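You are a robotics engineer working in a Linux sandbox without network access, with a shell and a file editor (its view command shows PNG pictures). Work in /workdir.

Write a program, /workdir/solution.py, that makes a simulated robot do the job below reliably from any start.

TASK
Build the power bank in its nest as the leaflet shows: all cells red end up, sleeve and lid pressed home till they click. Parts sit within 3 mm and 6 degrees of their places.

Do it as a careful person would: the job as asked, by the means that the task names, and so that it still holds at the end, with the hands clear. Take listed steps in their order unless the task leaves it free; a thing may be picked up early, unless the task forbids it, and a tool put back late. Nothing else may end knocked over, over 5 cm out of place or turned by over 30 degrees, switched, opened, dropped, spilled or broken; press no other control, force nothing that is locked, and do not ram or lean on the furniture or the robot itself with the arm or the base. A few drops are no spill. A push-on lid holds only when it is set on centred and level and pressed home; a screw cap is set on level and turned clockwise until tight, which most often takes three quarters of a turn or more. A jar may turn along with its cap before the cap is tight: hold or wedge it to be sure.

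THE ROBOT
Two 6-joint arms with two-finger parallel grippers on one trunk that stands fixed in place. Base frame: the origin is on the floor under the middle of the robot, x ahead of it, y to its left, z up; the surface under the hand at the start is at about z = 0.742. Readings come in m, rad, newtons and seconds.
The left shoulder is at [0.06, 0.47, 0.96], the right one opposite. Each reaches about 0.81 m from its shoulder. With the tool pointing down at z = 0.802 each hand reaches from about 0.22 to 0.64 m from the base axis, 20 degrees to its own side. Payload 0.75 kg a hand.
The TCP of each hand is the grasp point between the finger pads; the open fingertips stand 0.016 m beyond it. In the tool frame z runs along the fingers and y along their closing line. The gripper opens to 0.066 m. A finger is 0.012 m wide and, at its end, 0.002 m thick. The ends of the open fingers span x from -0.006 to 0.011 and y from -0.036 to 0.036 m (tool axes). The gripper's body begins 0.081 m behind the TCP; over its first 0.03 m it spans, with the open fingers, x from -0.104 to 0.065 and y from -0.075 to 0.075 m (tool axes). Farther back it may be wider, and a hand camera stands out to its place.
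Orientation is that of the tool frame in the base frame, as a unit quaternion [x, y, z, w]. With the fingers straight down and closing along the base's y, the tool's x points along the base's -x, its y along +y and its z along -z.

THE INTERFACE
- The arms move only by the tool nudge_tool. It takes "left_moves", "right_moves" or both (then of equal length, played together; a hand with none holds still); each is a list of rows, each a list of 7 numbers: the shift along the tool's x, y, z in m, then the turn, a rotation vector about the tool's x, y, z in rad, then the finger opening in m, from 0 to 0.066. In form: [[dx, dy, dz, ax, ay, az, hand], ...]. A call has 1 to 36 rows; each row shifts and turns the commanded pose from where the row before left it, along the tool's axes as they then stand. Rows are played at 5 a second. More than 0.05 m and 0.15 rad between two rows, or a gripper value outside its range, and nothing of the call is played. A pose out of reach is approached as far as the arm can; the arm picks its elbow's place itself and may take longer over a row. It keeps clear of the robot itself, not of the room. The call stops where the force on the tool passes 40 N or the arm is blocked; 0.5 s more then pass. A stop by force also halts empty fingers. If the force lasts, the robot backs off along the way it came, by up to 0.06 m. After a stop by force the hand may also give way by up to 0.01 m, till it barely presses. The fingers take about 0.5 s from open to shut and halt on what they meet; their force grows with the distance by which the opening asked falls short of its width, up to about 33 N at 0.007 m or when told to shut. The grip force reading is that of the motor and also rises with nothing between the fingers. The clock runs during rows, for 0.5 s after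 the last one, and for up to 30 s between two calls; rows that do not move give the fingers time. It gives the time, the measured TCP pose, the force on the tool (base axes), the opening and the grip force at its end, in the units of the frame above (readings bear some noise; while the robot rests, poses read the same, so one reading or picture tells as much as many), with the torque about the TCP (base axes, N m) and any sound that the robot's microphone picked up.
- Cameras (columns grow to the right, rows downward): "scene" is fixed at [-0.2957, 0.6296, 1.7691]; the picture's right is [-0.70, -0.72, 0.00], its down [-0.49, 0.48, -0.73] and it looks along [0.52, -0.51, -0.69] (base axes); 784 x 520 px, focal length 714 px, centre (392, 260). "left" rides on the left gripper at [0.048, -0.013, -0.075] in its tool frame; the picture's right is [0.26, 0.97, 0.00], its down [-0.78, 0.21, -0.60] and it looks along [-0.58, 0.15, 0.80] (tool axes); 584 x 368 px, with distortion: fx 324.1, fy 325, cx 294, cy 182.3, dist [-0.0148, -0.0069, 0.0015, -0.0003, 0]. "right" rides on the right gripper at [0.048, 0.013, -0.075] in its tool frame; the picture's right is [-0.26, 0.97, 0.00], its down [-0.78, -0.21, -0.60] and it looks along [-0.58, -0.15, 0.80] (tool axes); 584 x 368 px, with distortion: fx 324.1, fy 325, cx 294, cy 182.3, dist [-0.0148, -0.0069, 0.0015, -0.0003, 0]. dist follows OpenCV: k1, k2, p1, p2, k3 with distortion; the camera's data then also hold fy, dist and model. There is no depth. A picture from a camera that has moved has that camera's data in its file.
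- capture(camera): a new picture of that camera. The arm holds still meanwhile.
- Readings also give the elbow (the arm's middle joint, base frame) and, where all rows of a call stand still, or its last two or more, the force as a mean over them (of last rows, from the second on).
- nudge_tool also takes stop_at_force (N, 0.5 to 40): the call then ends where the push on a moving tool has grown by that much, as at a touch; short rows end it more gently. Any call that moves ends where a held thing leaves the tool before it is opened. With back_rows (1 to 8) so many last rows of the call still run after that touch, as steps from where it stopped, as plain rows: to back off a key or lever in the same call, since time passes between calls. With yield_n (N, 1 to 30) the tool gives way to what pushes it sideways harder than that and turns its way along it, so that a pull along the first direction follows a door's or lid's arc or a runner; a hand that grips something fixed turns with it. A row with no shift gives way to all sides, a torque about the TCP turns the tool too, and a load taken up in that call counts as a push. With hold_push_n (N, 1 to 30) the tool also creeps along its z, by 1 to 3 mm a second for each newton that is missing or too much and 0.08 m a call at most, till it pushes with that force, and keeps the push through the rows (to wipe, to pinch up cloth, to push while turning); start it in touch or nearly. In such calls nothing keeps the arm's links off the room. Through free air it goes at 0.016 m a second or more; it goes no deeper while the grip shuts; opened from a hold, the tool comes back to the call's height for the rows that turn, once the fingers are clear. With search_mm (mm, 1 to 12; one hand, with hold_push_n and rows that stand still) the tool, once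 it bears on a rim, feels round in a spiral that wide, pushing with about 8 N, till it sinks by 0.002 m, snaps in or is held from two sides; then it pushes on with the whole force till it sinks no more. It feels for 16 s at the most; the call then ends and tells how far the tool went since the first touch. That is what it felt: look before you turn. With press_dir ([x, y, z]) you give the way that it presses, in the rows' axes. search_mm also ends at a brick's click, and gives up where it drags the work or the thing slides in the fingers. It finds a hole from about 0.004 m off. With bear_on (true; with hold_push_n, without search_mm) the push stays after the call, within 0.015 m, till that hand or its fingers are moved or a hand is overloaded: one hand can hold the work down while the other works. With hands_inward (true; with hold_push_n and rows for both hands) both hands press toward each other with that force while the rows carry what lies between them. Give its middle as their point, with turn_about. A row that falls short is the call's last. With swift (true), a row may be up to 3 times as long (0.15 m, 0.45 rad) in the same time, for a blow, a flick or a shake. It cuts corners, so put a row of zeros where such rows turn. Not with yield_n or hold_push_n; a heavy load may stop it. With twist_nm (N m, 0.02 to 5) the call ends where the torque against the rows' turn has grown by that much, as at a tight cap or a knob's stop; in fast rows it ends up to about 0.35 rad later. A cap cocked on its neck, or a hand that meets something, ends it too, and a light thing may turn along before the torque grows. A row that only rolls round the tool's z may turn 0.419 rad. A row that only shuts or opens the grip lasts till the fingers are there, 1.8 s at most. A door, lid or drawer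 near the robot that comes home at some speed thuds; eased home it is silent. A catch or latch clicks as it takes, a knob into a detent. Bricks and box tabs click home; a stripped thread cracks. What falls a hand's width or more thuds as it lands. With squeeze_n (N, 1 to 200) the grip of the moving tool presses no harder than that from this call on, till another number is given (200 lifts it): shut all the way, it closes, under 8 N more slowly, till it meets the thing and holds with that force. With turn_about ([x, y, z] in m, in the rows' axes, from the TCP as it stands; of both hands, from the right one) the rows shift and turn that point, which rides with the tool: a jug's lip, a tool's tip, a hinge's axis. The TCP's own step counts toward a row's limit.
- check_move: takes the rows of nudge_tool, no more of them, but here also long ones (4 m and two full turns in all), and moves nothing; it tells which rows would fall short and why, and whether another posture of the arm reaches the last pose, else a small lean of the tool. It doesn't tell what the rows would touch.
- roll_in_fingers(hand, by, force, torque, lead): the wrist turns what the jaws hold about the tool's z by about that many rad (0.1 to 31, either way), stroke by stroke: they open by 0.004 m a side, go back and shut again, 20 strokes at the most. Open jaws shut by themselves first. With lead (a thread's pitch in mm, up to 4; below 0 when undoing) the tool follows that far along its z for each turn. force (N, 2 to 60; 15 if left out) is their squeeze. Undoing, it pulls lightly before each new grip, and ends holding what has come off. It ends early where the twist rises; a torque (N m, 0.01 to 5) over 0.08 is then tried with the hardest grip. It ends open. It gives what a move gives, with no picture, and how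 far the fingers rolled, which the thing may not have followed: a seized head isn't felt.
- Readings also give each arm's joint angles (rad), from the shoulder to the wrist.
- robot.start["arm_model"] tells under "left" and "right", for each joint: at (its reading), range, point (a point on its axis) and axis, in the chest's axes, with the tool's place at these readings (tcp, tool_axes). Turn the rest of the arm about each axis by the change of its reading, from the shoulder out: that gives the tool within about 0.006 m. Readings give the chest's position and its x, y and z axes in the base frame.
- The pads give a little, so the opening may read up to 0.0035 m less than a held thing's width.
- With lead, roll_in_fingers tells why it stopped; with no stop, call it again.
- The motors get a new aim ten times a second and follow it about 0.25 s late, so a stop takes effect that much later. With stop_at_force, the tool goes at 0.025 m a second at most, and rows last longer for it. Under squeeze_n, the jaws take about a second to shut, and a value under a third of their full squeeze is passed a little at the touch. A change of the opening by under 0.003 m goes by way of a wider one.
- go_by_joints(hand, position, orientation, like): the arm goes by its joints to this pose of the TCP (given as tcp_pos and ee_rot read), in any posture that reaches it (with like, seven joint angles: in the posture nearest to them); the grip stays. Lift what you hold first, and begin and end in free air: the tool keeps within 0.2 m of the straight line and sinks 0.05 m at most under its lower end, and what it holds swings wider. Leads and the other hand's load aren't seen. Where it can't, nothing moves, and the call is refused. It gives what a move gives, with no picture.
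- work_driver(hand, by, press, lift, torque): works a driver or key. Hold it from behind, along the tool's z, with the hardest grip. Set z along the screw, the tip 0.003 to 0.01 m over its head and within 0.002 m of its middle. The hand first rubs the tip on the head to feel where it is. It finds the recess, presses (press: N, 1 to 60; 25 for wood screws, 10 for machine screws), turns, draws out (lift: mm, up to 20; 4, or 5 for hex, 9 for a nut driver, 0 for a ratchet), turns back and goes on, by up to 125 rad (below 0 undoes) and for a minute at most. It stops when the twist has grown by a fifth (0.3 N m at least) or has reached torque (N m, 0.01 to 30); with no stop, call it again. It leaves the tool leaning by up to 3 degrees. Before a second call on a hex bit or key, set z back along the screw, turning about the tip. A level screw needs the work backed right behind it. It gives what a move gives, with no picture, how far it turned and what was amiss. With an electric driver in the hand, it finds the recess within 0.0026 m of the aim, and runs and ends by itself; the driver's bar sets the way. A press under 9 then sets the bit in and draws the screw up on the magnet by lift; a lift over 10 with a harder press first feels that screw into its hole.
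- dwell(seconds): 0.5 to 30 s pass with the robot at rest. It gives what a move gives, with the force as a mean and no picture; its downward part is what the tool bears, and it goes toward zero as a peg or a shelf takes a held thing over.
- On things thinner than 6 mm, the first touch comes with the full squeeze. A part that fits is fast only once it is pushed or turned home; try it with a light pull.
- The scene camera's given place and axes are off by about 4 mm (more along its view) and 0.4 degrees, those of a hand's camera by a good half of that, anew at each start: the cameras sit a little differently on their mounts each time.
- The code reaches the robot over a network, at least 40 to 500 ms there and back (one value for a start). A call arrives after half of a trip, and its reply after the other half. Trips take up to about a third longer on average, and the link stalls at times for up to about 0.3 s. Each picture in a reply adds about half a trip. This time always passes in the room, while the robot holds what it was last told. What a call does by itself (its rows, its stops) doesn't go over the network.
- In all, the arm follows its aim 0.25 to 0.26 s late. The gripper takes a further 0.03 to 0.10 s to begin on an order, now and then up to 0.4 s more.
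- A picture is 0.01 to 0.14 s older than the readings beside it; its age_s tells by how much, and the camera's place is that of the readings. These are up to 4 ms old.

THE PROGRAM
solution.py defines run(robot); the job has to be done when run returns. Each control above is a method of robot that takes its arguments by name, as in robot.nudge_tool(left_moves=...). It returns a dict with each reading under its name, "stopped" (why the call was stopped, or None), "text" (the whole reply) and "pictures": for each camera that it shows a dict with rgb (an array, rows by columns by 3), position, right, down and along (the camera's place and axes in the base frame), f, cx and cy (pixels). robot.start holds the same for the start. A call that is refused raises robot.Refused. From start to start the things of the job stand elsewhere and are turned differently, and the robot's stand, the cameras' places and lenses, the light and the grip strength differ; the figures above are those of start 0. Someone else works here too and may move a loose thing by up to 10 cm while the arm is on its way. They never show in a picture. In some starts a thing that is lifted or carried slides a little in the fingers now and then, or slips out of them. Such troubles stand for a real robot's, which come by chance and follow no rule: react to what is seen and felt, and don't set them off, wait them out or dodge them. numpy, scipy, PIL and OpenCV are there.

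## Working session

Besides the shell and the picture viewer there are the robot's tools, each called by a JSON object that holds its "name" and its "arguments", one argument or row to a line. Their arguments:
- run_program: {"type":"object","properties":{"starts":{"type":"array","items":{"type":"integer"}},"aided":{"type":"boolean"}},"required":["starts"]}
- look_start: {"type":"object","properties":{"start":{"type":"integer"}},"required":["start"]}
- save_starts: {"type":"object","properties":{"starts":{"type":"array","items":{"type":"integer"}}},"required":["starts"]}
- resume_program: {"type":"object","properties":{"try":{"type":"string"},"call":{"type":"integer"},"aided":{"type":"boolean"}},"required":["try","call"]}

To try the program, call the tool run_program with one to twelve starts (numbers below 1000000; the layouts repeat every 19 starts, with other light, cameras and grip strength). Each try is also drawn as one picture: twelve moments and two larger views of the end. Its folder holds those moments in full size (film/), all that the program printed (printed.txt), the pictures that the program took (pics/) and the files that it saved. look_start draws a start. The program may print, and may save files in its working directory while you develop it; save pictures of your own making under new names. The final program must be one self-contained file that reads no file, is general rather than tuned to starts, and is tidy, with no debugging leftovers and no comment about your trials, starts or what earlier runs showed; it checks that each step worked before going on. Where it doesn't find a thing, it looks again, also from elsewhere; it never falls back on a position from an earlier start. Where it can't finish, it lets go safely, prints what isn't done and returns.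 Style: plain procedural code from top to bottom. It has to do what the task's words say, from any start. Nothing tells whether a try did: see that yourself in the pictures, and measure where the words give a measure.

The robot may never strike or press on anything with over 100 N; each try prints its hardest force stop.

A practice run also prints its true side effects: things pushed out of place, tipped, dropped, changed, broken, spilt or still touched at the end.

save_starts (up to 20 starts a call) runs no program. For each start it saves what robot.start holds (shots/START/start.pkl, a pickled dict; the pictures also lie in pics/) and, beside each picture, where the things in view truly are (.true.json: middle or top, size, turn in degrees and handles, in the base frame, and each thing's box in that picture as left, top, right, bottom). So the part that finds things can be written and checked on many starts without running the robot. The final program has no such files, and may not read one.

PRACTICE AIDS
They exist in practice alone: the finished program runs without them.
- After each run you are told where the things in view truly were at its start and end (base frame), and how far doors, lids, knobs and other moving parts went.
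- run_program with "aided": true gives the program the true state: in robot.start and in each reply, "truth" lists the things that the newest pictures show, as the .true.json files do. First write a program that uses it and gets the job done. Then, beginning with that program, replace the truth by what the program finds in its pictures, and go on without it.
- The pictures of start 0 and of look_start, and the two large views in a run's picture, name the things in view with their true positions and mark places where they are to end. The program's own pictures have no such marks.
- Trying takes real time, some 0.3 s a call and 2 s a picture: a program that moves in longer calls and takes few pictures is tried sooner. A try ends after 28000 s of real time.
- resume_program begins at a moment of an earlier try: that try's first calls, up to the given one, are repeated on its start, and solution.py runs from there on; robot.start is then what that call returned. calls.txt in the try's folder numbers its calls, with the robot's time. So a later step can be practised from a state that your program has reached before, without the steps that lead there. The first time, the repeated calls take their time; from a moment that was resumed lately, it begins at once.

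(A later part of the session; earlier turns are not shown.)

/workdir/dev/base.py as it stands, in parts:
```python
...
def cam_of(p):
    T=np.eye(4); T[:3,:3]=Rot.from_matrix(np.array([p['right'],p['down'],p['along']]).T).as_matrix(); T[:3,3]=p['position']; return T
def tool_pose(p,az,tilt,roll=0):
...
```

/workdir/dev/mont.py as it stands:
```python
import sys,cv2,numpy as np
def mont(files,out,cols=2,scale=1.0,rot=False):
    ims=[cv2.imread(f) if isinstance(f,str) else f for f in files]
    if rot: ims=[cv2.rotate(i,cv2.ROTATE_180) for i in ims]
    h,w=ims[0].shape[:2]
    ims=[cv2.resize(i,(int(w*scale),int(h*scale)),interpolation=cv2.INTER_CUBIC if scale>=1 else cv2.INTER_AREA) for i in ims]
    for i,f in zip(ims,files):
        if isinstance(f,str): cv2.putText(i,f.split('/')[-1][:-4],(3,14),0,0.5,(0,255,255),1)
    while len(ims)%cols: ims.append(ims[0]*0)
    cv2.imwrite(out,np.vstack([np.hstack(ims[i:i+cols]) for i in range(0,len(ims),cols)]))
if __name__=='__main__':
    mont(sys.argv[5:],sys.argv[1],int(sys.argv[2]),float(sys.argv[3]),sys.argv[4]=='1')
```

View /workdir/v/a.png

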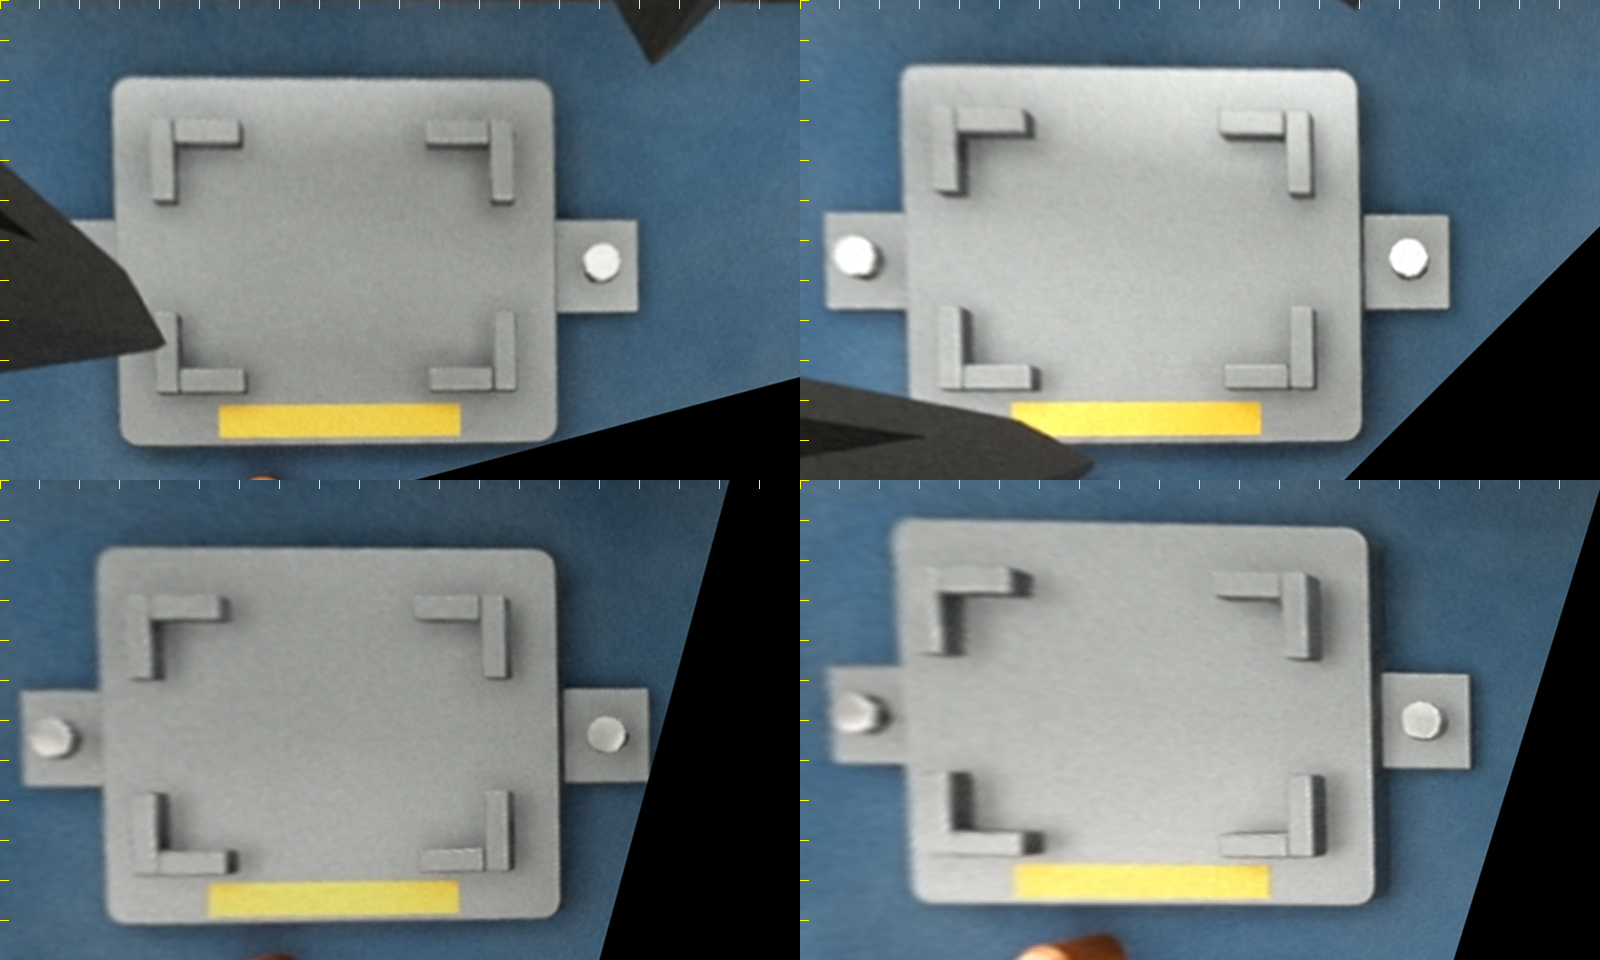

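```bash
cd /workdir; mkdir -p src; cat > src/a_geom.py <<'EOF'
import itertools

import cv2
import numpy as np
from scipy.spatial import ConvexHull
from scipy.spatial.transform import Rotation

# ----------------------------------------------------------------------------
# Geometry. Poses are 4 x 4 matrices in the base frame, lengths are in metres.
# ----------------------------------------------------------------------------

MM = 0.001
DEG = np.pi / 180
UP = np.array([0.0, 0.0, 1.0])


def unit(v):
    v = np.asarray(v, float)
    return v / np.maximum(np.linalg.norm(v, axis=-1, keepdims=True), 1e-12)


def turn(rotvec):
    return cv2.Rodrigues(np.asarray(rotvec, float))[0]


def rotvec_of(R):
    return Rotation.from_matrix(R).as_rotvec()


def pose(position=(0, 0, 0), R=np.eye(3)):
    T = np.eye(4)
    T[:3, :3], T[:3, 3] = R, position
    return T


def level(position, yaw=0.0):
    return pose(position, turn(UP * yaw))


def inv(T):
    return pose(-T[:3, :3].T @ T[:3, 3], T[:3, :3].T)


def apply(T, points):
    return np.asarray(points) @ T[:3, :3].T + T[:3, 3]


def moved(T, step):
    """T shifted by step[:3] and turned about its own origin by step[3:], in base axes."""
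    step = np.r_[step, 0, 0, 0][:6]
    return pose(T[:3, 3] + step[:3], turn(step[3:]) @ T[:3, :3])


def step_between(A, B):
    return np.r_[B[:3, 3] - A[:3, 3], rotvec_of(B[:3, :3] @ A[:3, :3].T)]


def yaw_of(T):
    return np.arctan2(T[1, 0], T[0, 0])


def tilt_of(T):
    return np.arccos(np.clip(T[2, 2], -1, 1))


def wrap(angle):
    return (angle + np.pi) % (2 * np.pi) - np.pi


def size(v):
    return float(np.linalg.norm(v))
EOF
cat > src/b_shape.py <<'EOF'
# ----------------------------------------------------------------------------
# Shapes. A shape is a list of pieces, given in millimetres: edges that show in
# a picture, and convex solids that hide what lies behind them. The origin is
# the middle of the underside, and x runs along the long side.
# ----------------------------------------------------------------------------

BRIGHTER, DARKER, EITHER = 1, -1, 0
CORNERS = ((1, 1), (-1, 1), (-1, -1), (1, -1))


def rim(x, y, length, width, radius, z, inside=EITHER, weight=1.0):
    """The level outline of a rounded rectangle; `inside` tells how it looks against the outside."""
    hx, hy = length / 2 - radius, width / 2 - radius
    points, normals = [], []
    for k, (sx, sy) in enumerate(CORNERS):
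        corner = np.array([x + sx * hx, y + sy * hy])
        if radius > 1.4:
            n = int(radius * 0.6 + 1.5)
            for a in (k + (np.arange(n) + 0.5) / n) * np.pi / 2:
                normals.append(np.array([np.cos(a), np.sin(a)]))
                points.append(corner + radius * normals[-1])
        side = np.array([x, y]) + np.array(CORNERS[(k + 1) % 4]) * (hx, hy) - corner
        normal = np.array([-np.sin(k * np.pi / 2), np.cos(k * np.pi / 2)])
        n = int(size(side) / 2.3 + 0.3)
        for s in (np.arange(n) + 0.8) / (n + 0.6):
            normals.append(normal)
            points.append(corner + radius * normal + s * side)
    P, N = np.array(points), np.array(normals)
    one = np.ones(len(P))
    return [("edges", np.c_[P * MM, z * MM * one, -N[:, 1], N[:, 0], 0 * one, -N, 0 * one,
                            inside * one, weight * one])]


def ring(x, y, diameter, z, inside=EITHER, weight=1.0):
    return rim(x, y, diameter, diameter, diameter / 2, z, inside, weight)


def solid(x, y, length, width, radius, z0, z1):
    """An upright prism over a rounded rectangle."""
    n = 4 if radius <= 0 else 16 if 2 * radius >= width else 8
    a = np.arange(n) * 2 * np.pi / n
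    N = np.c_[np.cos(a), np.sin(a)]
    reach = N @ (x, y) + np.abs(N) @ (length / 2 - radius, width / 2 - radius) + radius
    planes = np.r_[np.c_[N, 0 * a, reach], [[0, 0, 1, z1], [0, 0, -1, -z0]]]
    return [("solid", planes * (1, 1, 1, MM))]


def walls(length, width, thickness, z0, z1, radius=0.0):
    """Four walls, by their outer size."""
    pieces = []
    for s in (1, -1):
        pieces += solid(s * (length - thickness) / 2, 0, thickness, width - radius, 0, z0, z1)
        pieces += solid(0, s * (width - thickness) / 2, length - radius, thickness, 0, z0, z1)
    return pieces


def flanks(x, y, length, width, radius, z0, z1, inside=EITHER, weight=1.0):
    """The two upright outlines of a prism, which depend on where it is seen from."""
    return [("flanks", np.r_[np.array([x, y, length, width, radius, z0, z1]) * MM, inside, weight])]


def shape(pieces):
    """Gathers pieces into arrays. An edge row is: point, tangent, inward, inside, weight."""
    of = {kind: [data for k, data in pieces if k == kind] for kind in ("edges", "solid", "flanks")}
    return {"edges": np.vstack(of["edges"] or [np.zeros((0, 11))]), "flanks": of["flanks"],
            "planes": np.vstack(of["solid"]),
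            "first": np.cumsum([0] + [len(p) for p in of["solid"][:-1]])}


def edges_seen_from(form, eye):
    """A shape's edge rows together with its flanks as they stand for an eye in the shape's frame."""
    rows = [form["edges"]]
    for x, y, length, width, radius, z0, z1, inside, weight in form["flanks"]:
        centres = (x, y) + np.array(CORNERS) * (length / 2 - radius, width / 2 - radius) - eye[:2]
        away = np.linalg.norm(centres, axis=1)
        ahead = np.arctan2(y - eye[1], x - eye[0])
        n = int((z1 - z0) / (2.3 * MM) + 0.3)
        if size((x, y) - eye[:2]) < 0.55 * np.hypot(length, width) or n == 0:
            continue
        for side in (1, -1):
            bearing = wrap(np.arctan2(centres[:, 1], centres[:, 0]) - ahead)
            bearing += side * np.arcsin(np.minimum(radius / away, 1))
            k = np.argmax(side * bearing)
            normal = side * np.array([-np.sin(ahead + bearing[k]), np.cos(ahead + bearing[k])])
            row = np.r_[eye[:2] + centres[k] + radius * normal, 0, UP, -normal, 0, inside, weight]
            rows.append(np.tile(row, (n, 1)))
            rows[-1][:, 2] = z0 + (z1 - z0) * (np.arange(n) + 0.8) / (n + 0.6)
    return np.vstack(rows)


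def hidden(form, T, eye, points, grow=-0.08 * MM):
    """Which points the shape at T hides from the eye."""
    planes, first = form["planes"], form["first"]
    normals = planes[:, :3] @ T[:3, :3].T
    room = planes[:, 3] + grow - normals @ (eye - T[:3, 3])
    speed = (points - eye) @ normals.T
    at = room / np.where(np.abs(speed) < 1e-12, 1e-12, speed)
    enters = np.maximum.reduceat(np.where(speed < 0, at, 0), first, axis=1)
    leaves = np.minimum.reduceat(np.where(speed >= 0, at, 1), first, axis=1)
    return (np.maximum(enters, 0) < np.minimum(leaves, 1)).any(axis=1)


def depth_in(form, T, points):
    """How deep each point lies in the shape at T; outside, about minus its distance."""
    outside = apply(inv(T), points) @ form["planes"][:, :3].T - form["planes"][:, 3]
    return -np.maximum.reduceat(outside, form["first"], axis=1).min(axis=1)
EOF
cat > dev/trk.py <<'EOF'
exec(open('/workdir/src/a_geom.py').read()); exec(open('/workdir/src/b_shape.py').read())
import pickle
np.set_printoptions(precision=3,suppress=True,linewidth=200)
def make_view(p):
    R=Rotation.from_matrix(np.array([p['right'],p['down'],p['along']]).T).as_matrix()
    return dict(rgb=p['rgb'],image=cv2.GaussianBlur(p['rgb'].astype('f4'),(0,0),0.6),pose=pose(p['position'],R),
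      focal=np.array([p['f'],p.get('fy',p['f'])]),centre=np.array([p['cx'],p['cy']])-0.5,dist=np.array(p.get('dist',np.zeros(5)),float))
def project(view,C,P):
    q=(P-C[:3,3])@C[:3,:3]
    z=np.maximum(q[...,2],1e-3);x=np.clip(q[...,0]/z,-2,2);y=np.clip(q[...,1]/z,-2,2)
    k1,k2,p1,p2,k3=view['dist'];r=x*x+y*y;g=1+r*(k1+r*(k2+r*k3))
    return np.stack([x*g+2*p1*x*y+p2*(r+2*x*x),y*g+p1*(r+2*y*y)+2*p2*x*y],-1)*view['focal']+view['centre']
def sample(img,uv):
    return cv2.remap(img,uv[...,0].astype('f4').reshape(len(uv),-1),uv[...,1].astype('f4').reshape(len(uv),-1),cv2.INTER_LINEAR,borderMode=cv2.BORDER_REPLICATE).reshape(uv.shape[:-1]+(-1,))
def visible(view,C,form,T,others=()):
    E=edges_seen_from(form,apply(inv(T),C[:3,3]))
    P=apply(T,E[:,:3]);u=project(view,C,P)
    t=project(view,C,P+1e-4*E[:,3:6]@T[:3,:3].T)-u
    n=unit(np.c_[-t[:,1],t[:,0]])
    n*=np.where(((project(view,C,P+1e-4*E[:,6:9]@T[:3,:3].T)-u)*n).sum(1)<0,-1,1)[:,None]
    h,w=view['image'].shape[:2]
    ok=(u>4).all(1)&(u[:,0]<w-5)&(u[:,1]<h-5)&~hidden(form,T,C[:3,3],P)
    for f,TT in others: ok&=~hidden(f,TT,C[:3,3],P)
    return E,P,u,n,ok
def measure(view,u,n,sign,R):
    s=np.arange(-R-1.5,R+1.6,0.5)
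    t=np.c_[n[:,1],-n[:,0]]
    pr=sum(sample(view['image'],u[:,None]+s[None,:,None]*n[:,None]+k*t[:,None]) for k in (-1.2,0,1.2))/3
    d=(pr[:,2:]-pr[:,:-2]);s=s[1:-1]
    g=np.linalg.norm(d,axis=2)/3**.5
    lum=d.mean(2)
    bad=(sign[:,None]*lum< -0.3*g)
    pk=(g[:,1:-1]>=g[:,:-2])&(g[:,1:-1]>g[:,2:])&~bad[:,1:-1]
    st=g[:,1:-1]
    sc=np.where(pk,st/(st+8)*np.exp(-0.5*(s[1:-1]/(0.6*R))**2),0)
    k=sc.argmax(1);i=np.arange(len(u))
    a,b,c=g[i,k],g[i,k+1],g[i,k+2]
    off=s[k+1]+0.25*(a-c)/np.minimum(a-2*b+c,-1e-6)
    w=np.where((sc[i,k]>0)&(b>2.0),(b/(b+6))**2,0)
    return np.clip(off,-R-1,R+1),w
def fit1(view,form,T,Rs=(8,6,4,3,2.5,2,2),others=(),prior=(0.02,0.2)):
    C=view['pose'];T0=T
    for R in Rs:
        E,P,u,n,ok=visible(view,C,form,T,others)
        P,u,n,E=P[ok],u[ok],n[ok],E[ok]
        off,w=measure(view,u,n,E[:,9],R);w=w*E[:,10]
        J=np.stack([((project(view,C,apply(moved(T,e*1e-5),E[:,:3]))-u)*n).sum(1)/1e-5 for e in np.eye(6)],1)
        x=np.zeros(6);L=np.diag(np.repeat(1/np.array(prior)**2,3))
        for sg in (R,R/2,R/4):
            ww=w/(1+((off-J@x)/sg)**2)**2
            x=np.linalg.solve(J.T@(J*ww[:,None])+L,J.T@(ww*off)+L@step_between(T,T0))
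        T=moved(T,x)
    r=off-J@x
    return T,((w>0.1*E[:,10])&(abs(r)<0.8)).mean()
def coarse(view,form,T,rad=40,others=()):
    best=(0,T);C=view['pose']
    gx=cv2.Sobel(cv2.GaussianBlur(view['image'],(0,0),1.2),cv2.CV_32F,1,0)/8;gy=cv2.Sobel(cv2.GaussianBlur(view['image'],(0,0),1.2),cv2.CV_32F,0,1)/8
    G=np.dstack([gx,gy]).astype('f4')
    ray=unit(T[:3,3]-C[:3,3]);dist=size(T[:3,3]-C[:3,3])
    sh=np.array([(a,b) for a in range(-rad,rad+1,2) for b in range(-rad,rad+1,2)])
    out=[]
    for dz in (-.06,-.03,0,.03,.06):
      for da in (-4,-2,0,2,4):
        TT=moved(T,np.r_[ray*dz*dist,0,0,da*DEG])
        E,P,u,n,ok=visible(view,C,form,TT,others);u,n,E=u[ok][::2],n[ok][::2],E[ok][::2]
        q=np.round(u[None]+sh[:,None]).astype(int);q[...,0]=q[...,0].clip(0,583);q[...,1]=q[...,1].clip(0,367)
        g=G[q[...,1],q[...,0]]
        a=np.linalg.norm(g[...,:3]*n[:,:1]+g[...,3:]*n[:,1:],axis=-1);b=np.linalg.norm(g[...,:3]*n[:,1:]-g[...,3:]*n[:,:1],axis=-1)
        s=((a-b)/(a+b+6)).mean(1);k=s.argmax()
        z=(TT[:3,3]-C[:3,3])@C[:3,2]
        out.append((s[k],moved(TT,C[:3,:2]@(sh[k]/view['focal']*z))))
    out.sort(key=lambda x:-x[0])
    res=[fit1(view,form,o[1],(4,4,3,3,2.5,2,2),others) for o in out[:4]]
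    return max(res,key=lambda x:x[1])
def overlay(view,items,C=None,S=3,others=(),box=None,pad=12):
    C=view['pose'] if C is None else C
    im=cv2.resize(view['rgb'][:,:,::-1],None,fx=S,fy=S,interpolation=cv2.INTER_CUBIC);U=[]
    for form,T in items:
        E,P,u,n,ok=visible(view,C,form,T,[o for o in list(items)+list(others) if o[1] is not T])
        for p in u[ok]: cv2.circle(im,tuple(np.round(((p+.5)*S-.5)*8).astype(int)),8,(255,0,255),-1,cv2.LINE_AA,3)
        U.append(u[ok])
    U=np.vstack(U)
    if box is None:
        c=(U.min(0)+U.max(0))/2;r=np.ptp(U,axis=0).max()/2+pad
    else: c,r=np.array(box[:2]),box[2]
    A=np.array([[-1,0,(c[0]+r)*S],[0,-1,(c[1]+r)*S]])*(520/(2*r*S))
    return cv2.warpAffine(im,A,(520,520),flags=cv2.INTER_AREA)
def bundle(build,par,free,views,Ts,iters=6,R=2.0):
    par=dict(par)
    for it in range(iters):
        form=build(par);forms=[build({**par,k:par[k]+1e-3}) for k in free]
        N=len(free)+6*len(views);H=np.eye(N)*1e-2;b=np.zeros(N);rs=[]
        for i,(v,T) in enumerate(zip(views,Ts)):
            C=v['pose'];E,P,u,n,ok=visible(v,C,form,T,v.get('others',()))
            off,w=measure(v,u[ok],n[ok],E[ok,9],R);w=w*E[ok,10]/(1+(off/(R/3))**2)**2
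            J=np.zeros((ok.sum(),N))
            for j,f in enumerate(forms):
                E2=edges_seen_from(f,apply(inv(T),C[:3,3]))
                if len(E2)==len(E): J[:,j]=((project(v,C,apply(T,E2[ok,:3]))-u[ok])*n[ok]).sum(1)/1e-3
            for j,e in enumerate(np.eye(6)): J[:,len(free)+6*i+j]=((project(v,C,apply(moved(T,e*1e-5),E[ok,:3]))-u[ok])*n[ok]).sum(1)/1e-5
            H+=J.T@(J*w[:,None]);b+=J.T@(w*off);rs.append(np.sqrt((w*off**2).sum()/w.sum()))
        x=np.linalg.solve(H,b)
        for j,k in enumerate(free): par[k]+=x[j]
        Ts=[moved(T,x[len(free)+6*i:][:6]) for i,T in enumerate(Ts)]
    sd=np.sqrt(np.diag(np.linalg.inv(H)))*0.3
    print(', '.join(f'{k}={par[k]:.2f}({sd[j]:.2f})' for j,k in enumerate(free)),'rms',np.round(rs,2))
    return par,Ts
EOF
cat > dev/fitmodels.py <<'EOF'
import sys
sys.path.insert(0,'/workdir/dev')
from trk import *
from mont import mont
from types import SimpleNamespace as NS
L=pickle.load(open('/workdir/dev/log4.pkl','rb'))
def nest(p):
    p=NS(**p)
    s=rim(0,0,p.L,p.W,p.r,0,BRIGHTER)+solid(0,0,p.L,p.W,p.r,-7,0)+rim(0,p.sy,p.sl,p.sw,0,p.sz)
    for k in (1,-1):
        s+=rim(k*(p.tx-15),0,30,p.tw,0,p.tz,BRIGHTER)+solid(k*(p.tx-15),0,30,p.tw,0,-7,p.tz)+ring(k*p.bx,0,p.bd,p.bz)
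        for m in (1,-1):
            s+=rim(k*p.ax,m*p.ay,p.aw,p.al,0,p.h,BRIGHTER)+solid(k*p.ax,m*p.ay,p.aw,p.al,0,0,p.h)
            s+=rim(k*p.cx,m*p.cy,p.cl,p.aw,0,p.h,BRIGHTER)+solid(k*p.cx,m*p.cy,p.cl,p.aw,0,0,p.h)
    return shape(s)
def cage(p):
    p=NS(**p)
    s=rim(0,0,p.L,p.W,p.r,p.H,BRIGHTER)+rim(0,0,p.L,p.W,p.r,0,BRIGHTER)+flanks(0,0,p.L,p.W,p.r,0,p.H,BRIGHTER)+walls(p.L,p.W,2,0,p.H,p.r)+solid(0,0,66,2,0,0,p.H)
    for i in (-1,0,1):
        for j in (-1,1): s+=rim(i*p.px,j*p.py/2,p.q,p.q,0,p.H,DARKER)
    for k in (-1,1):
        s+=solid(k*11,0,2,44,0,0,p.H)+solid(k*p.sx,0,p.d,p.d,p.d/2,0,p.T)+flanks(k*p.sx,0,p.d,p.d,p.d/2,p.H,p.T)+ring(k*p.sx,0,p.d,p.T,BRIGHTER)
    return shape(s)
def cell(p):
    p=NS(**p)
    return shape(ring(0,0,p.D,p.H)+ring(0,0,p.D,0)+flanks(0,0,p.D,p.D,p.D/2,0,p.H)+solid(0,0,p.D,p.D,p.D/2,0,p.H)+ring(0,0,p.R,p.H)+ring(0,0,p.w,p.wz,BRIGHTER))
def lid(p):
    p=NS(**p)
    s=rim(0,0,p.L,p.W,p.r,13)+rim(0,0,p.L,p.W,p.r,p.z)+solid(0,0,p.L,p.W,p.r,p.z,13)+ring(p.hx,p.hy,p.hd,13,DARKER)
    for k in (-1,1): s+=rim(k*p.ux,p.uy,p.ul,p.uw,0,13,DARKER)
    for k in range(4): s+=ring(p.lx+k*p.lp,p.ly,2.9,13,BRIGHTER)
    return shape(s)
def cap(p):
    p=NS(**p)
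    return shape(rim(0,0,p.L,p.W,p.r,p.h)+rim(0,0,p.L,p.W,p.r,0)+solid(0,0,p.L,p.W,p.r,0,p.h)+rim(0,0,p.l,p.w,p.r2,p.H)+rim(0,0,p.l,p.w,p.r2,p.h,DARKER)+rim(0,0,p.il,p.iw,0,p.H,DARKER)+rim(0,0,p.il,p.iw,0,p.f+0.0,BRIGHTER)+walls(p.l,p.w,(p.l-p.il)/2,p.h,p.H)) if p.f>=p.h else \
      shape(rim(0,0,p.L,p.W,p.r,p.h)+rim(0,0,p.L,p.W,p.r,0)+solid(0,0,p.L,p.W,p.r,0,p.f)+walls(p.L,p.W,(p.L-p.il)/2,0,p.h,p.r)+rim(0,0,p.l,p.w,p.r2,p.H)+rim(0,0,p.l,p.w,p.r2,p.h,DARKER)+rim(0,0,p.il,p.iw,0,p.H,DARKER)+rim(0,0,p.il,p.iw,0,p.f+0.0,BRIGHTER)+walls(p.l,p.w,(p.l-p.il)/2,p.h,p.H))
def green(p):
    p=NS(**p)
    s=rim(0,0,p.L,p.W,p.r,1.6)+solid(0,0,p.L,p.W,p.r,0,1.6)
    for i in (-1,0,1):
        for j in (-1,1): s+=ring(i*p.px,j*p.py/2,p.d,p.z,BRIGHTER)
    return shape(s)
def blue(p):
    p=NS(**p)
    s=rim(0,0,p.L,p.W,p.r,1.6)+solid(0,0,p.L,p.W,p.r,0,1.6)
    for k in (-1,1): s+=ring(k*p.hx,0,p.d,1.6,DARKER)+rim(k*p.bx,0,p.bw,p.bl,0,p.bz)+rim(k*p.bx,0,p.bw,p.bl,0,1.6,DARKER)+solid(k*p.bx,0,p.bw,p.bl,0,1.6,p.bz)
    return shape(s)
def red(p):
    p=NS(**p)
    s=rim(0,0,p.L,p.W,p.r,1.6)+solid(0,0,p.L,p.W,p.r,0,1.6)
    for k in (-1,1): s+=ring(k*p.hx,0,p.d,1.6,DARKER)+rim(k*p.ux,p.uy,p.ul,p.uw,0,p.uz,BRIGHTER)+solid(k*p.ux,p.uy,p.ul,p.uw,0,1.6,p.uz)
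    s+=rim(p.ax,p.ay,p.aw,p.aw,0,p.az)+solid(p.ax,p.ay,p.aw,p.aw,0,0,p.az)+rim(p.bx,p.by,p.bw,p.bw,0,p.bz)+solid(p.bx,p.by,p.bw,p.bw,0,0,p.bz)
    s+=rim(0,p.sy,p.sw,p.sw,0,p.sz,BRIGHTER)+solid(0,p.sy,p.sw,p.sw,0,0,p.sz)+ring(0,p.sy,p.td,p.tz,DARKER)+solid(0,p.sy,p.td,p.td,p.td/2,0,p.tz)+ring(0,p.sy,p.td,p.sz,DARKER)
    return shape(s)
def sleeve(p):
    p=NS(**p)
    return shape(rim(0,0,p.L,p.W,p.r,p.H,BRIGHTER)+rim(0,0,p.il,p.iw,p.ir,p.H,DARKER)+rim(0,0,p.L,p.W,p.r,0)+flanks(0,0,p.L,p.W,p.r,0,p.H)+walls(p.L,p.W,2,0,p.H,p.r))
SPEC=dict(
 nest=(nest,dict(L=110,W=90,r=5,sy=-39,sl=60,sw=8,sz=0.1,tx=77,tw=23,tz=-3,bx=67,bd=9,bz=-1,ax=41.5,ay=22.5,aw=5,al=20,h=3,cx=31,cy=30.5,cl=16),'L sz',(0.39,-0.008,0.749),-90),
 cage=(cage,dict(L=68,W=46,r=1.5,H=38,px=22,py=22,q=20,sx=11,d=4,T=80),'L',(0.322,0.296,0.742),54),
 cell=(cell,dict(D=18.4,H=64.5,R=15.5,w=8,wz=65),'H',(0.299,0.186,0.742),0),
 lid=(lid,dict(L=76,W=54,r=4,z=5,hx=0,hy=-12,hd=14,ux=19,uy=12,ul=14,uw=7,lx=14,lp=4.5,ly=-12),'L',(0.239,0.064,0.742),-74),
 cap=(cap,dict(L=76,W=54,r=4,h=7,l=72,w=50,r2=1.6,H=13,il=69,iw=47,f=7),'L',(0.288,-0.068,0.742),90),
 green=(green,dict(L=68,W=46,r=2,px=22,py=22,d=10,z=2.4),'L',(0.411,-0.188,0.755),-93),
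 blue=(blue,dict(L=66,W=44,r=2,hx=11,d=5.6,bx=28,bw=5,bl=38,bz=6.5),'L',(0.405,-0.287,0.7565),-93),
 red=(red,dict(L=66,W=44,r=2,hx=11,d=5.6,ux=19,uy=12,ul=14,uw=7,uz=9,ax=-21,ay=-11,aw=9,az=3,bx=22,by=-11,bw=9,bz=5,sy=-12,sw=7.5,sz=4,td=4.5,tz=8),'L',(0.4,-0.387,0.755),-93),
 sleeve=(sleeve,dict(L=76,W=54,r=4,H=79,il=72.4,iw=50.4,ir=2),'L',(0.298,-0.441,0.742),-167))
if __name__=='__main__':
  for name in sys.argv[1:]:
    build,par,fixed,c,yaw=SPEC[name]
    idx=[i for i,l in enumerate(L) if l[0]==name]
    V=[make_view(L[i][2]) for i in idx];T0=level(c,yaw*DEG)
    res=[coarse(v,build(par),T0,60) for v in V]
    print(name,np.round([r[1] for r in res],2))
    Ts=[r[0] for r in res];free=[k for k in par if k not in fixed.split()]
    par,Ts=bundle(build,par,free,V,Ts,5,3.0)
    par,Ts=bundle(build,par,free,V,Ts,6,2.0)
    for i,T in zip(idx,Ts): print(i,L[i][1],step_between(T0,T)*np.repeat([1000,1/DEG],3))
    pickle.dump((par,idx,Ts),open(f'/workdir/dev/fit_{name}.pkl','wb'))
    mont([overlay(v,[(build(par),T)]) for v,T in list(zip(V,Ts))[-6:]],f'/workdir/v/fit_{name}.png',3)
EOF
time python3 dev/fitmodels.py nest cage cell lid cap green blue red sleeve
```

```text
nest [0.73 0.77 0.81 0.72 0.68 0.69 0.74 0.78 0.74 0.73]
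W=91.91(0.05), r=5.22(0.08), sy=-40.17(0.02), sl=60.48(0.09), sw=8.23(0.03), tx=76.95(0.03), tw=23.71(0.03), tz=-3.04(0.03), bx=67.12(0.03), bd=8.99(0.03), bz=-0.14(0.04), ax=41.57(0.02), ay=23.49(0.03), aw=5.13(0.02), al=19.14(0.06), h=3.99(0.02), cx=30.50(0.03), cy=30.47(0.02), cl=14.83(0.05) rms [0.24 0.19 0.19 0.24 0.27 0.19 0.17 0.19 0.24 0.3 ]
W=91.92(0.05), r=5.24(0.08), sy=-40.12(0.03), sl=60.56(0.10), sw=8.16(0.03), tx=76.94(0.03), tw=23.71(0.03), tz=-3.03(0.03), bx=67.11(0.03), bd=8.99(0.04), bz=-0.13(0.04), ax=41.55(0.02), ay=23.49(0.03), aw=5.13(0.02), al=19.13(0.06), h=3.98(0.03), cx=30.49(0.03), cy=30.46(0.02), cl=14.85(0.05) rms [0.2  0.16 0.15 0.19 0.21 0.16 0.15 0.16 0.19 0.23]
14 left [ 2.326  7.989 -3.411 -2.801  2.232  3.2  ]
15 left [ 6.385 10.354 -0.577 -2.842  2.31   4.532]
16 left [ 8.46   6.124  1.971 -2.857  2.253  4.316]
17 left [15.995  9.174  5.107 -2.499  2.156  5.296]
18 left [13.415  2.312  6.144 -2.485  2.413  3.824]
19 right [ 9.808 18.888 -1.109  2.025 -0.682  0.909]
20 right [ 9.895 17.794  2.36   1.836 -1.051  0.592]
21 right [10.827 18.008  2.503  1.868 -1.304  0.424]
22 right [15.336 12.728  4.056  1.357 -2.085 -0.516]
23 right [13.614 15.661  2.094  1.884 -1.967 -0.301]
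cage [0.67 0.72 0.75 0.68 0.73 0.72]
W=46.09(0.03), r=2.64(0.07), H=35.72(0.13), px=21.92(0.01), py=21.95(0.02), q=18.86(0.01), sx=10.99(0.02), d=4.31(0.02), T=78.29(0.18) rms [0.25 0.17 0.15 0.15 0.17 0.14]
W=46.07(0.03), r=2.64(0.07), H=35.69(0.13), px=21.93(0.01), py=21.93(0.02), q=18.86(0.01), sx=10.97(0.02), d=4.31(0.02), T=78.24(0.19) rms [0.16 0.15 0.12 0.13 0.15 0.13]
0 left [-6.141 -7.478  2.338 -2.596  0.49   4.966]
1 left [-2.714  0.168  3.898 -3.177  0.91   5.638]
2 left [ 2.039 -5.611  5.014 -3.08   0.478  5.444]
3 left [ 9.761 -2.469  7.402 -2.605  0.231  5.903]
4 left [-13.895  -3.843  -0.965  -3.1     1.252   5.296]
5 left [-5.973 -7.908  4.516 -2.625  0.646  5.498]
cell [0.99 0.81 0.86]
D=17.35(0.35), R=14.72(0.30), w=7.87(0.17), wz=65.49(0.09) rms [0.25 0.29 0.37]
D=17.45(0.39), R=14.80(0.33), w=7.91(0.19), wz=65.54(0.10) rms [0.22 0.24 0.31]
6 left [-6.818 -6.739  7.272 -2.021  1.076 -0.225]
7 left [-7.286  2.063  2.81  -2.676  0.258  3.455]
8 left [ 0.235  0.18   7.19  -4.218  0.968  0.662]
lid [0.88 0.85 0.89 0.88 0.87]
W=54.08(0.07), r=4.48(0.12), z=3.93(0.14), hx=-0.03(0.05), hy=-11.52(0.04), hd=13.97(0.05), ux=19.01(0.03), uy=11.98(0.03), ul=14.71(0.06), uw=7.29(0.04), lx=14.13(0.06), lp=4.56(0.03), ly=-11.68(0.04) rms [0.32 0.24 0.28 0.24 0.23]
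W=54.08(0.07), r=4.46(0.12), z=4.07(0.15), hx=-0.02(0.05), hy=-11.52(0.04), hd=13.96(0.05), ux=19.01(0.03), uy=11.97(0.03), ul=14.71(0.06), uw=7.29(0.04), lx=14.19(0.07), lp=4.57(0.03), ly=-11.76(0.04) rms [0.24 0.19 0.24 0.2  0.2 ]
9 left [-6.354 -4.004  4.325 -1.626  1.826  5.158]
10 left [-6.723  2.482  1.446 -1.995  1.734  5.896]
11 left [-1.806  0.613  2.683 -2.212  1.99   5.947]
12 left [ 4.738 -4.442  6.078 -2.047  1.976  6.231]
13 left [ 8.366  5.613  4.631 -1.97   1.962  6.757]
cap [0.78 0.72 0.64 0.75 0.7  0.73]
W=54.18(0.05), r=3.78(0.11), h=7.50(0.06), l=71.87(0.06), w=49.95(0.05), r2=2.26(0.15), H=13.26(0.07), il=69.46(0.05), iw=47.13(0.04), f=8.09(0.07) rms [0.33 0.22 0.28 0.32 0.27 0.29]
W=54.18(0.05), r=3.72(0.13), h=7.57(0.07), l=72.00(0.06), w=49.94(0.06), r2=2.30(0.15), H=13.28(0.07), il=69.46(0.06), iw=47.09(0.05), f=8.10(0.07) rms [0.26 0.17 0.22 0.23 0.19 0.22]
26 right [-1.106  8.743 -5.61   1.992 -0.529  0.046]
27 right [-1.02   8.573 -1.047  1.961 -0.493  0.266]
28 right [-4.122  6.534 -1.292  1.493  0.14   0.615]
29 right [-2.57  10.319 -0.804  1.974 -0.783  0.265]
30 right [-1.64   9.011  0.532  1.82  -1.327 -0.12 ]
31 right [ 4.112  4.446  3.827  0.994 -2.13  -0.686]
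green [0.84 0.92 0.93 0.95 0.96 0.95]
W=45.90(0.05), r=2.17(0.10), px=22.17(0.02), py=22.20(0.03), d=9.78(0.02), z=2.51(0.02) rms [0.25 0.24 0.23 0.24 0.23 0.24]
W=45.88(0.05), r=2.17(0.11), px=22.17(0.02), py=22.20(0.03), d=9.78(0.02), z=2.51(0.02) rms [0.21 0.2  0.2  0.21 0.2  0.21]
32 right [ 0.766  7.204 -4.089  2.068 -0.025  0.239]
33 right [ 1.206  5.115  0.275  1.877 -1.342  0.199]
34 right [-3.308  5.894  1.598  1.559 -0.595  0.672]
35 right [-0.187  8.03   0.247  1.993 -1.413  0.364]
36 right [ 0.123  6.411  0.478  1.7   -1.845 -0.153]
37 right [ 4.755 -0.9    3.195  0.144 -2.382 -0.769]
blue [0.7  0.67 0.77 0.8  0.84 0.79]
W=44.12(0.05), r=2.44(0.10), hx=11.04(0.02), d=5.25(0.03), bx=27.12(0.02), bw=4.86(0.02), bl=37.20(0.11), bz=6.35(0.03) rms [0.31 0.28 0.21 0.24 0.23 0.23]
W=44.16(0.05), r=2.50(0.11), hx=11.03(0.02), d=5.23(0.03), bx=27.07(0.02), bw=4.81(0.02), bl=35.98(0.07), bz=6.48(0.03) rms [0.2  0.2  0.15 0.19 0.16 0.17]
38 right [ 1.375  5.325 -6.405  2.038 -1.04   0.134]
39 right [ 2.322  3.305  0.895  1.745 -1.408  0.067]
40 right [-2.316  4.928  2.609  1.75  -0.607  0.63 ]
41 right [ 1.392  5.753  0.505  1.777 -1.815  0.171]
42 right [ 1.756  3.547  0.634  1.296 -2.525 -0.274]
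43 right [ 4.196  0.234  3.477  0.702 -2.431 -0.309]
red [0.85 0.79 0.83 0.88 0.82 0.83]
W=43.96(0.04), r=2.35(0.10), hx=10.99(0.02), d=5.17(0.03), ux=18.98(0.02), uy=12.02(0.03), ul=14.80(0.04), uw=7.34(0.03), uz=10.30(0.07), ax=-21.99(0.03), ay=-11.02(0.03), aw=9.27(0.04), az=2.55(0.09), bx=22.00(0.04), by=-10.99(0.04), bw=8.90(0.04), bz=5.71(0.09), sy=-11.47(0.03), sw=8.05(0.04), sz=3.91(0.09), td=4.63(0.05), tz=7.43(0.14) rms [0.22 0.18 0.15 0.16 0.16 0.2 ]
W=43.96(0.04), r=2.41(0.11), hx=10.99(0.02), d=5.16(0.03), ux=18.98(0.02), uy=12.02(0.04), ul=14.80(0.04), uw=7.34(0.03), uz=10.29(0.08), ax=-21.99(0.03), ay=-11.01(0.03), aw=9.27(0.04), az=2.54(0.09), bx=22.00(0.04), by=-11.00(0.04), bw=8.88(0.04), bz=5.71(0.10), sy=-11.46(0.03), sw=8.05(0.04), sz=3.87(0.09), td=4.55(0.05), tz=7.64(0.15) rms [0.2  0.15 0.13 0.15 0.15 0.17]
44 right [ 3.02   3.067 -4.737  1.515 -1.877 -0.02 ]
45 right [ 3.228  2.137  1.896  1.287 -2.344  0.153]
46 right [ 1.933  5.484 -0.527  1.641 -1.632  0.408]
47 right [ 1.106  5.081  0.812  1.48  -1.66   0.367]
48 right [ 3.06   0.298  1.03   1.171 -2.084 -0.049]
49 right [ 0.471  1.993  0.185  1.547 -1.519  0.282]
sleeve [1.   0.8  0.9  0.93 0.96 0.86]
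W=53.80(0.03), r=4.49(0.07), H=79.24(0.21), il=72.29(0.04), iw=50.24(0.03), ir=2.56(0.08) rms [0.16 0.2  0.19 0.15 0.23 0.21]
W=53.81(0.04), r=4.40(0.08), H=78.91(0.22), il=72.29(0.04), iw=50.26(0.04), ir=2.57(0.09) rms [0.15 0.15 0.16 0.13 0.21 0.16]
50 right [ 7.231  6.226 -4.258  1.599 -2.555  0.223]
51 right [ 7.087  4.577  2.224  0.624 -2.322  0.303]
52 right [ 4.636  5.824  5.543  1.208 -1.923  0.523]
53 right [ 6.655  5.351  2.806  0.947 -2.293  0.359]
54 right [ 7.243 -0.62   1.236  0.31  -2.637 -0.168]
55 right [ 1.545  7.786  0.333  1.735 -1.253  0.68 ]
real	1m25.996s
user	1m24.378s
sys	0m1.589s
```

```bash
cd /workdir; python3 -c "
import cv2,numpy as np
a=[cv2.imread(f'v/fit_{n}.png') for n in ('nest','cap','blue','cage','red','lid')]
cv2.imwrite('v/a.png',np.vstack([np.hstack([a[0][520:,520:1040],a[1][520:,1040:],a[2][:520,1040:]]),np.hstack([a[3][520:,:520],a[4][:520,520:1040],a[5][520:,520:1040]])]))"
```

```text
(no output)
```

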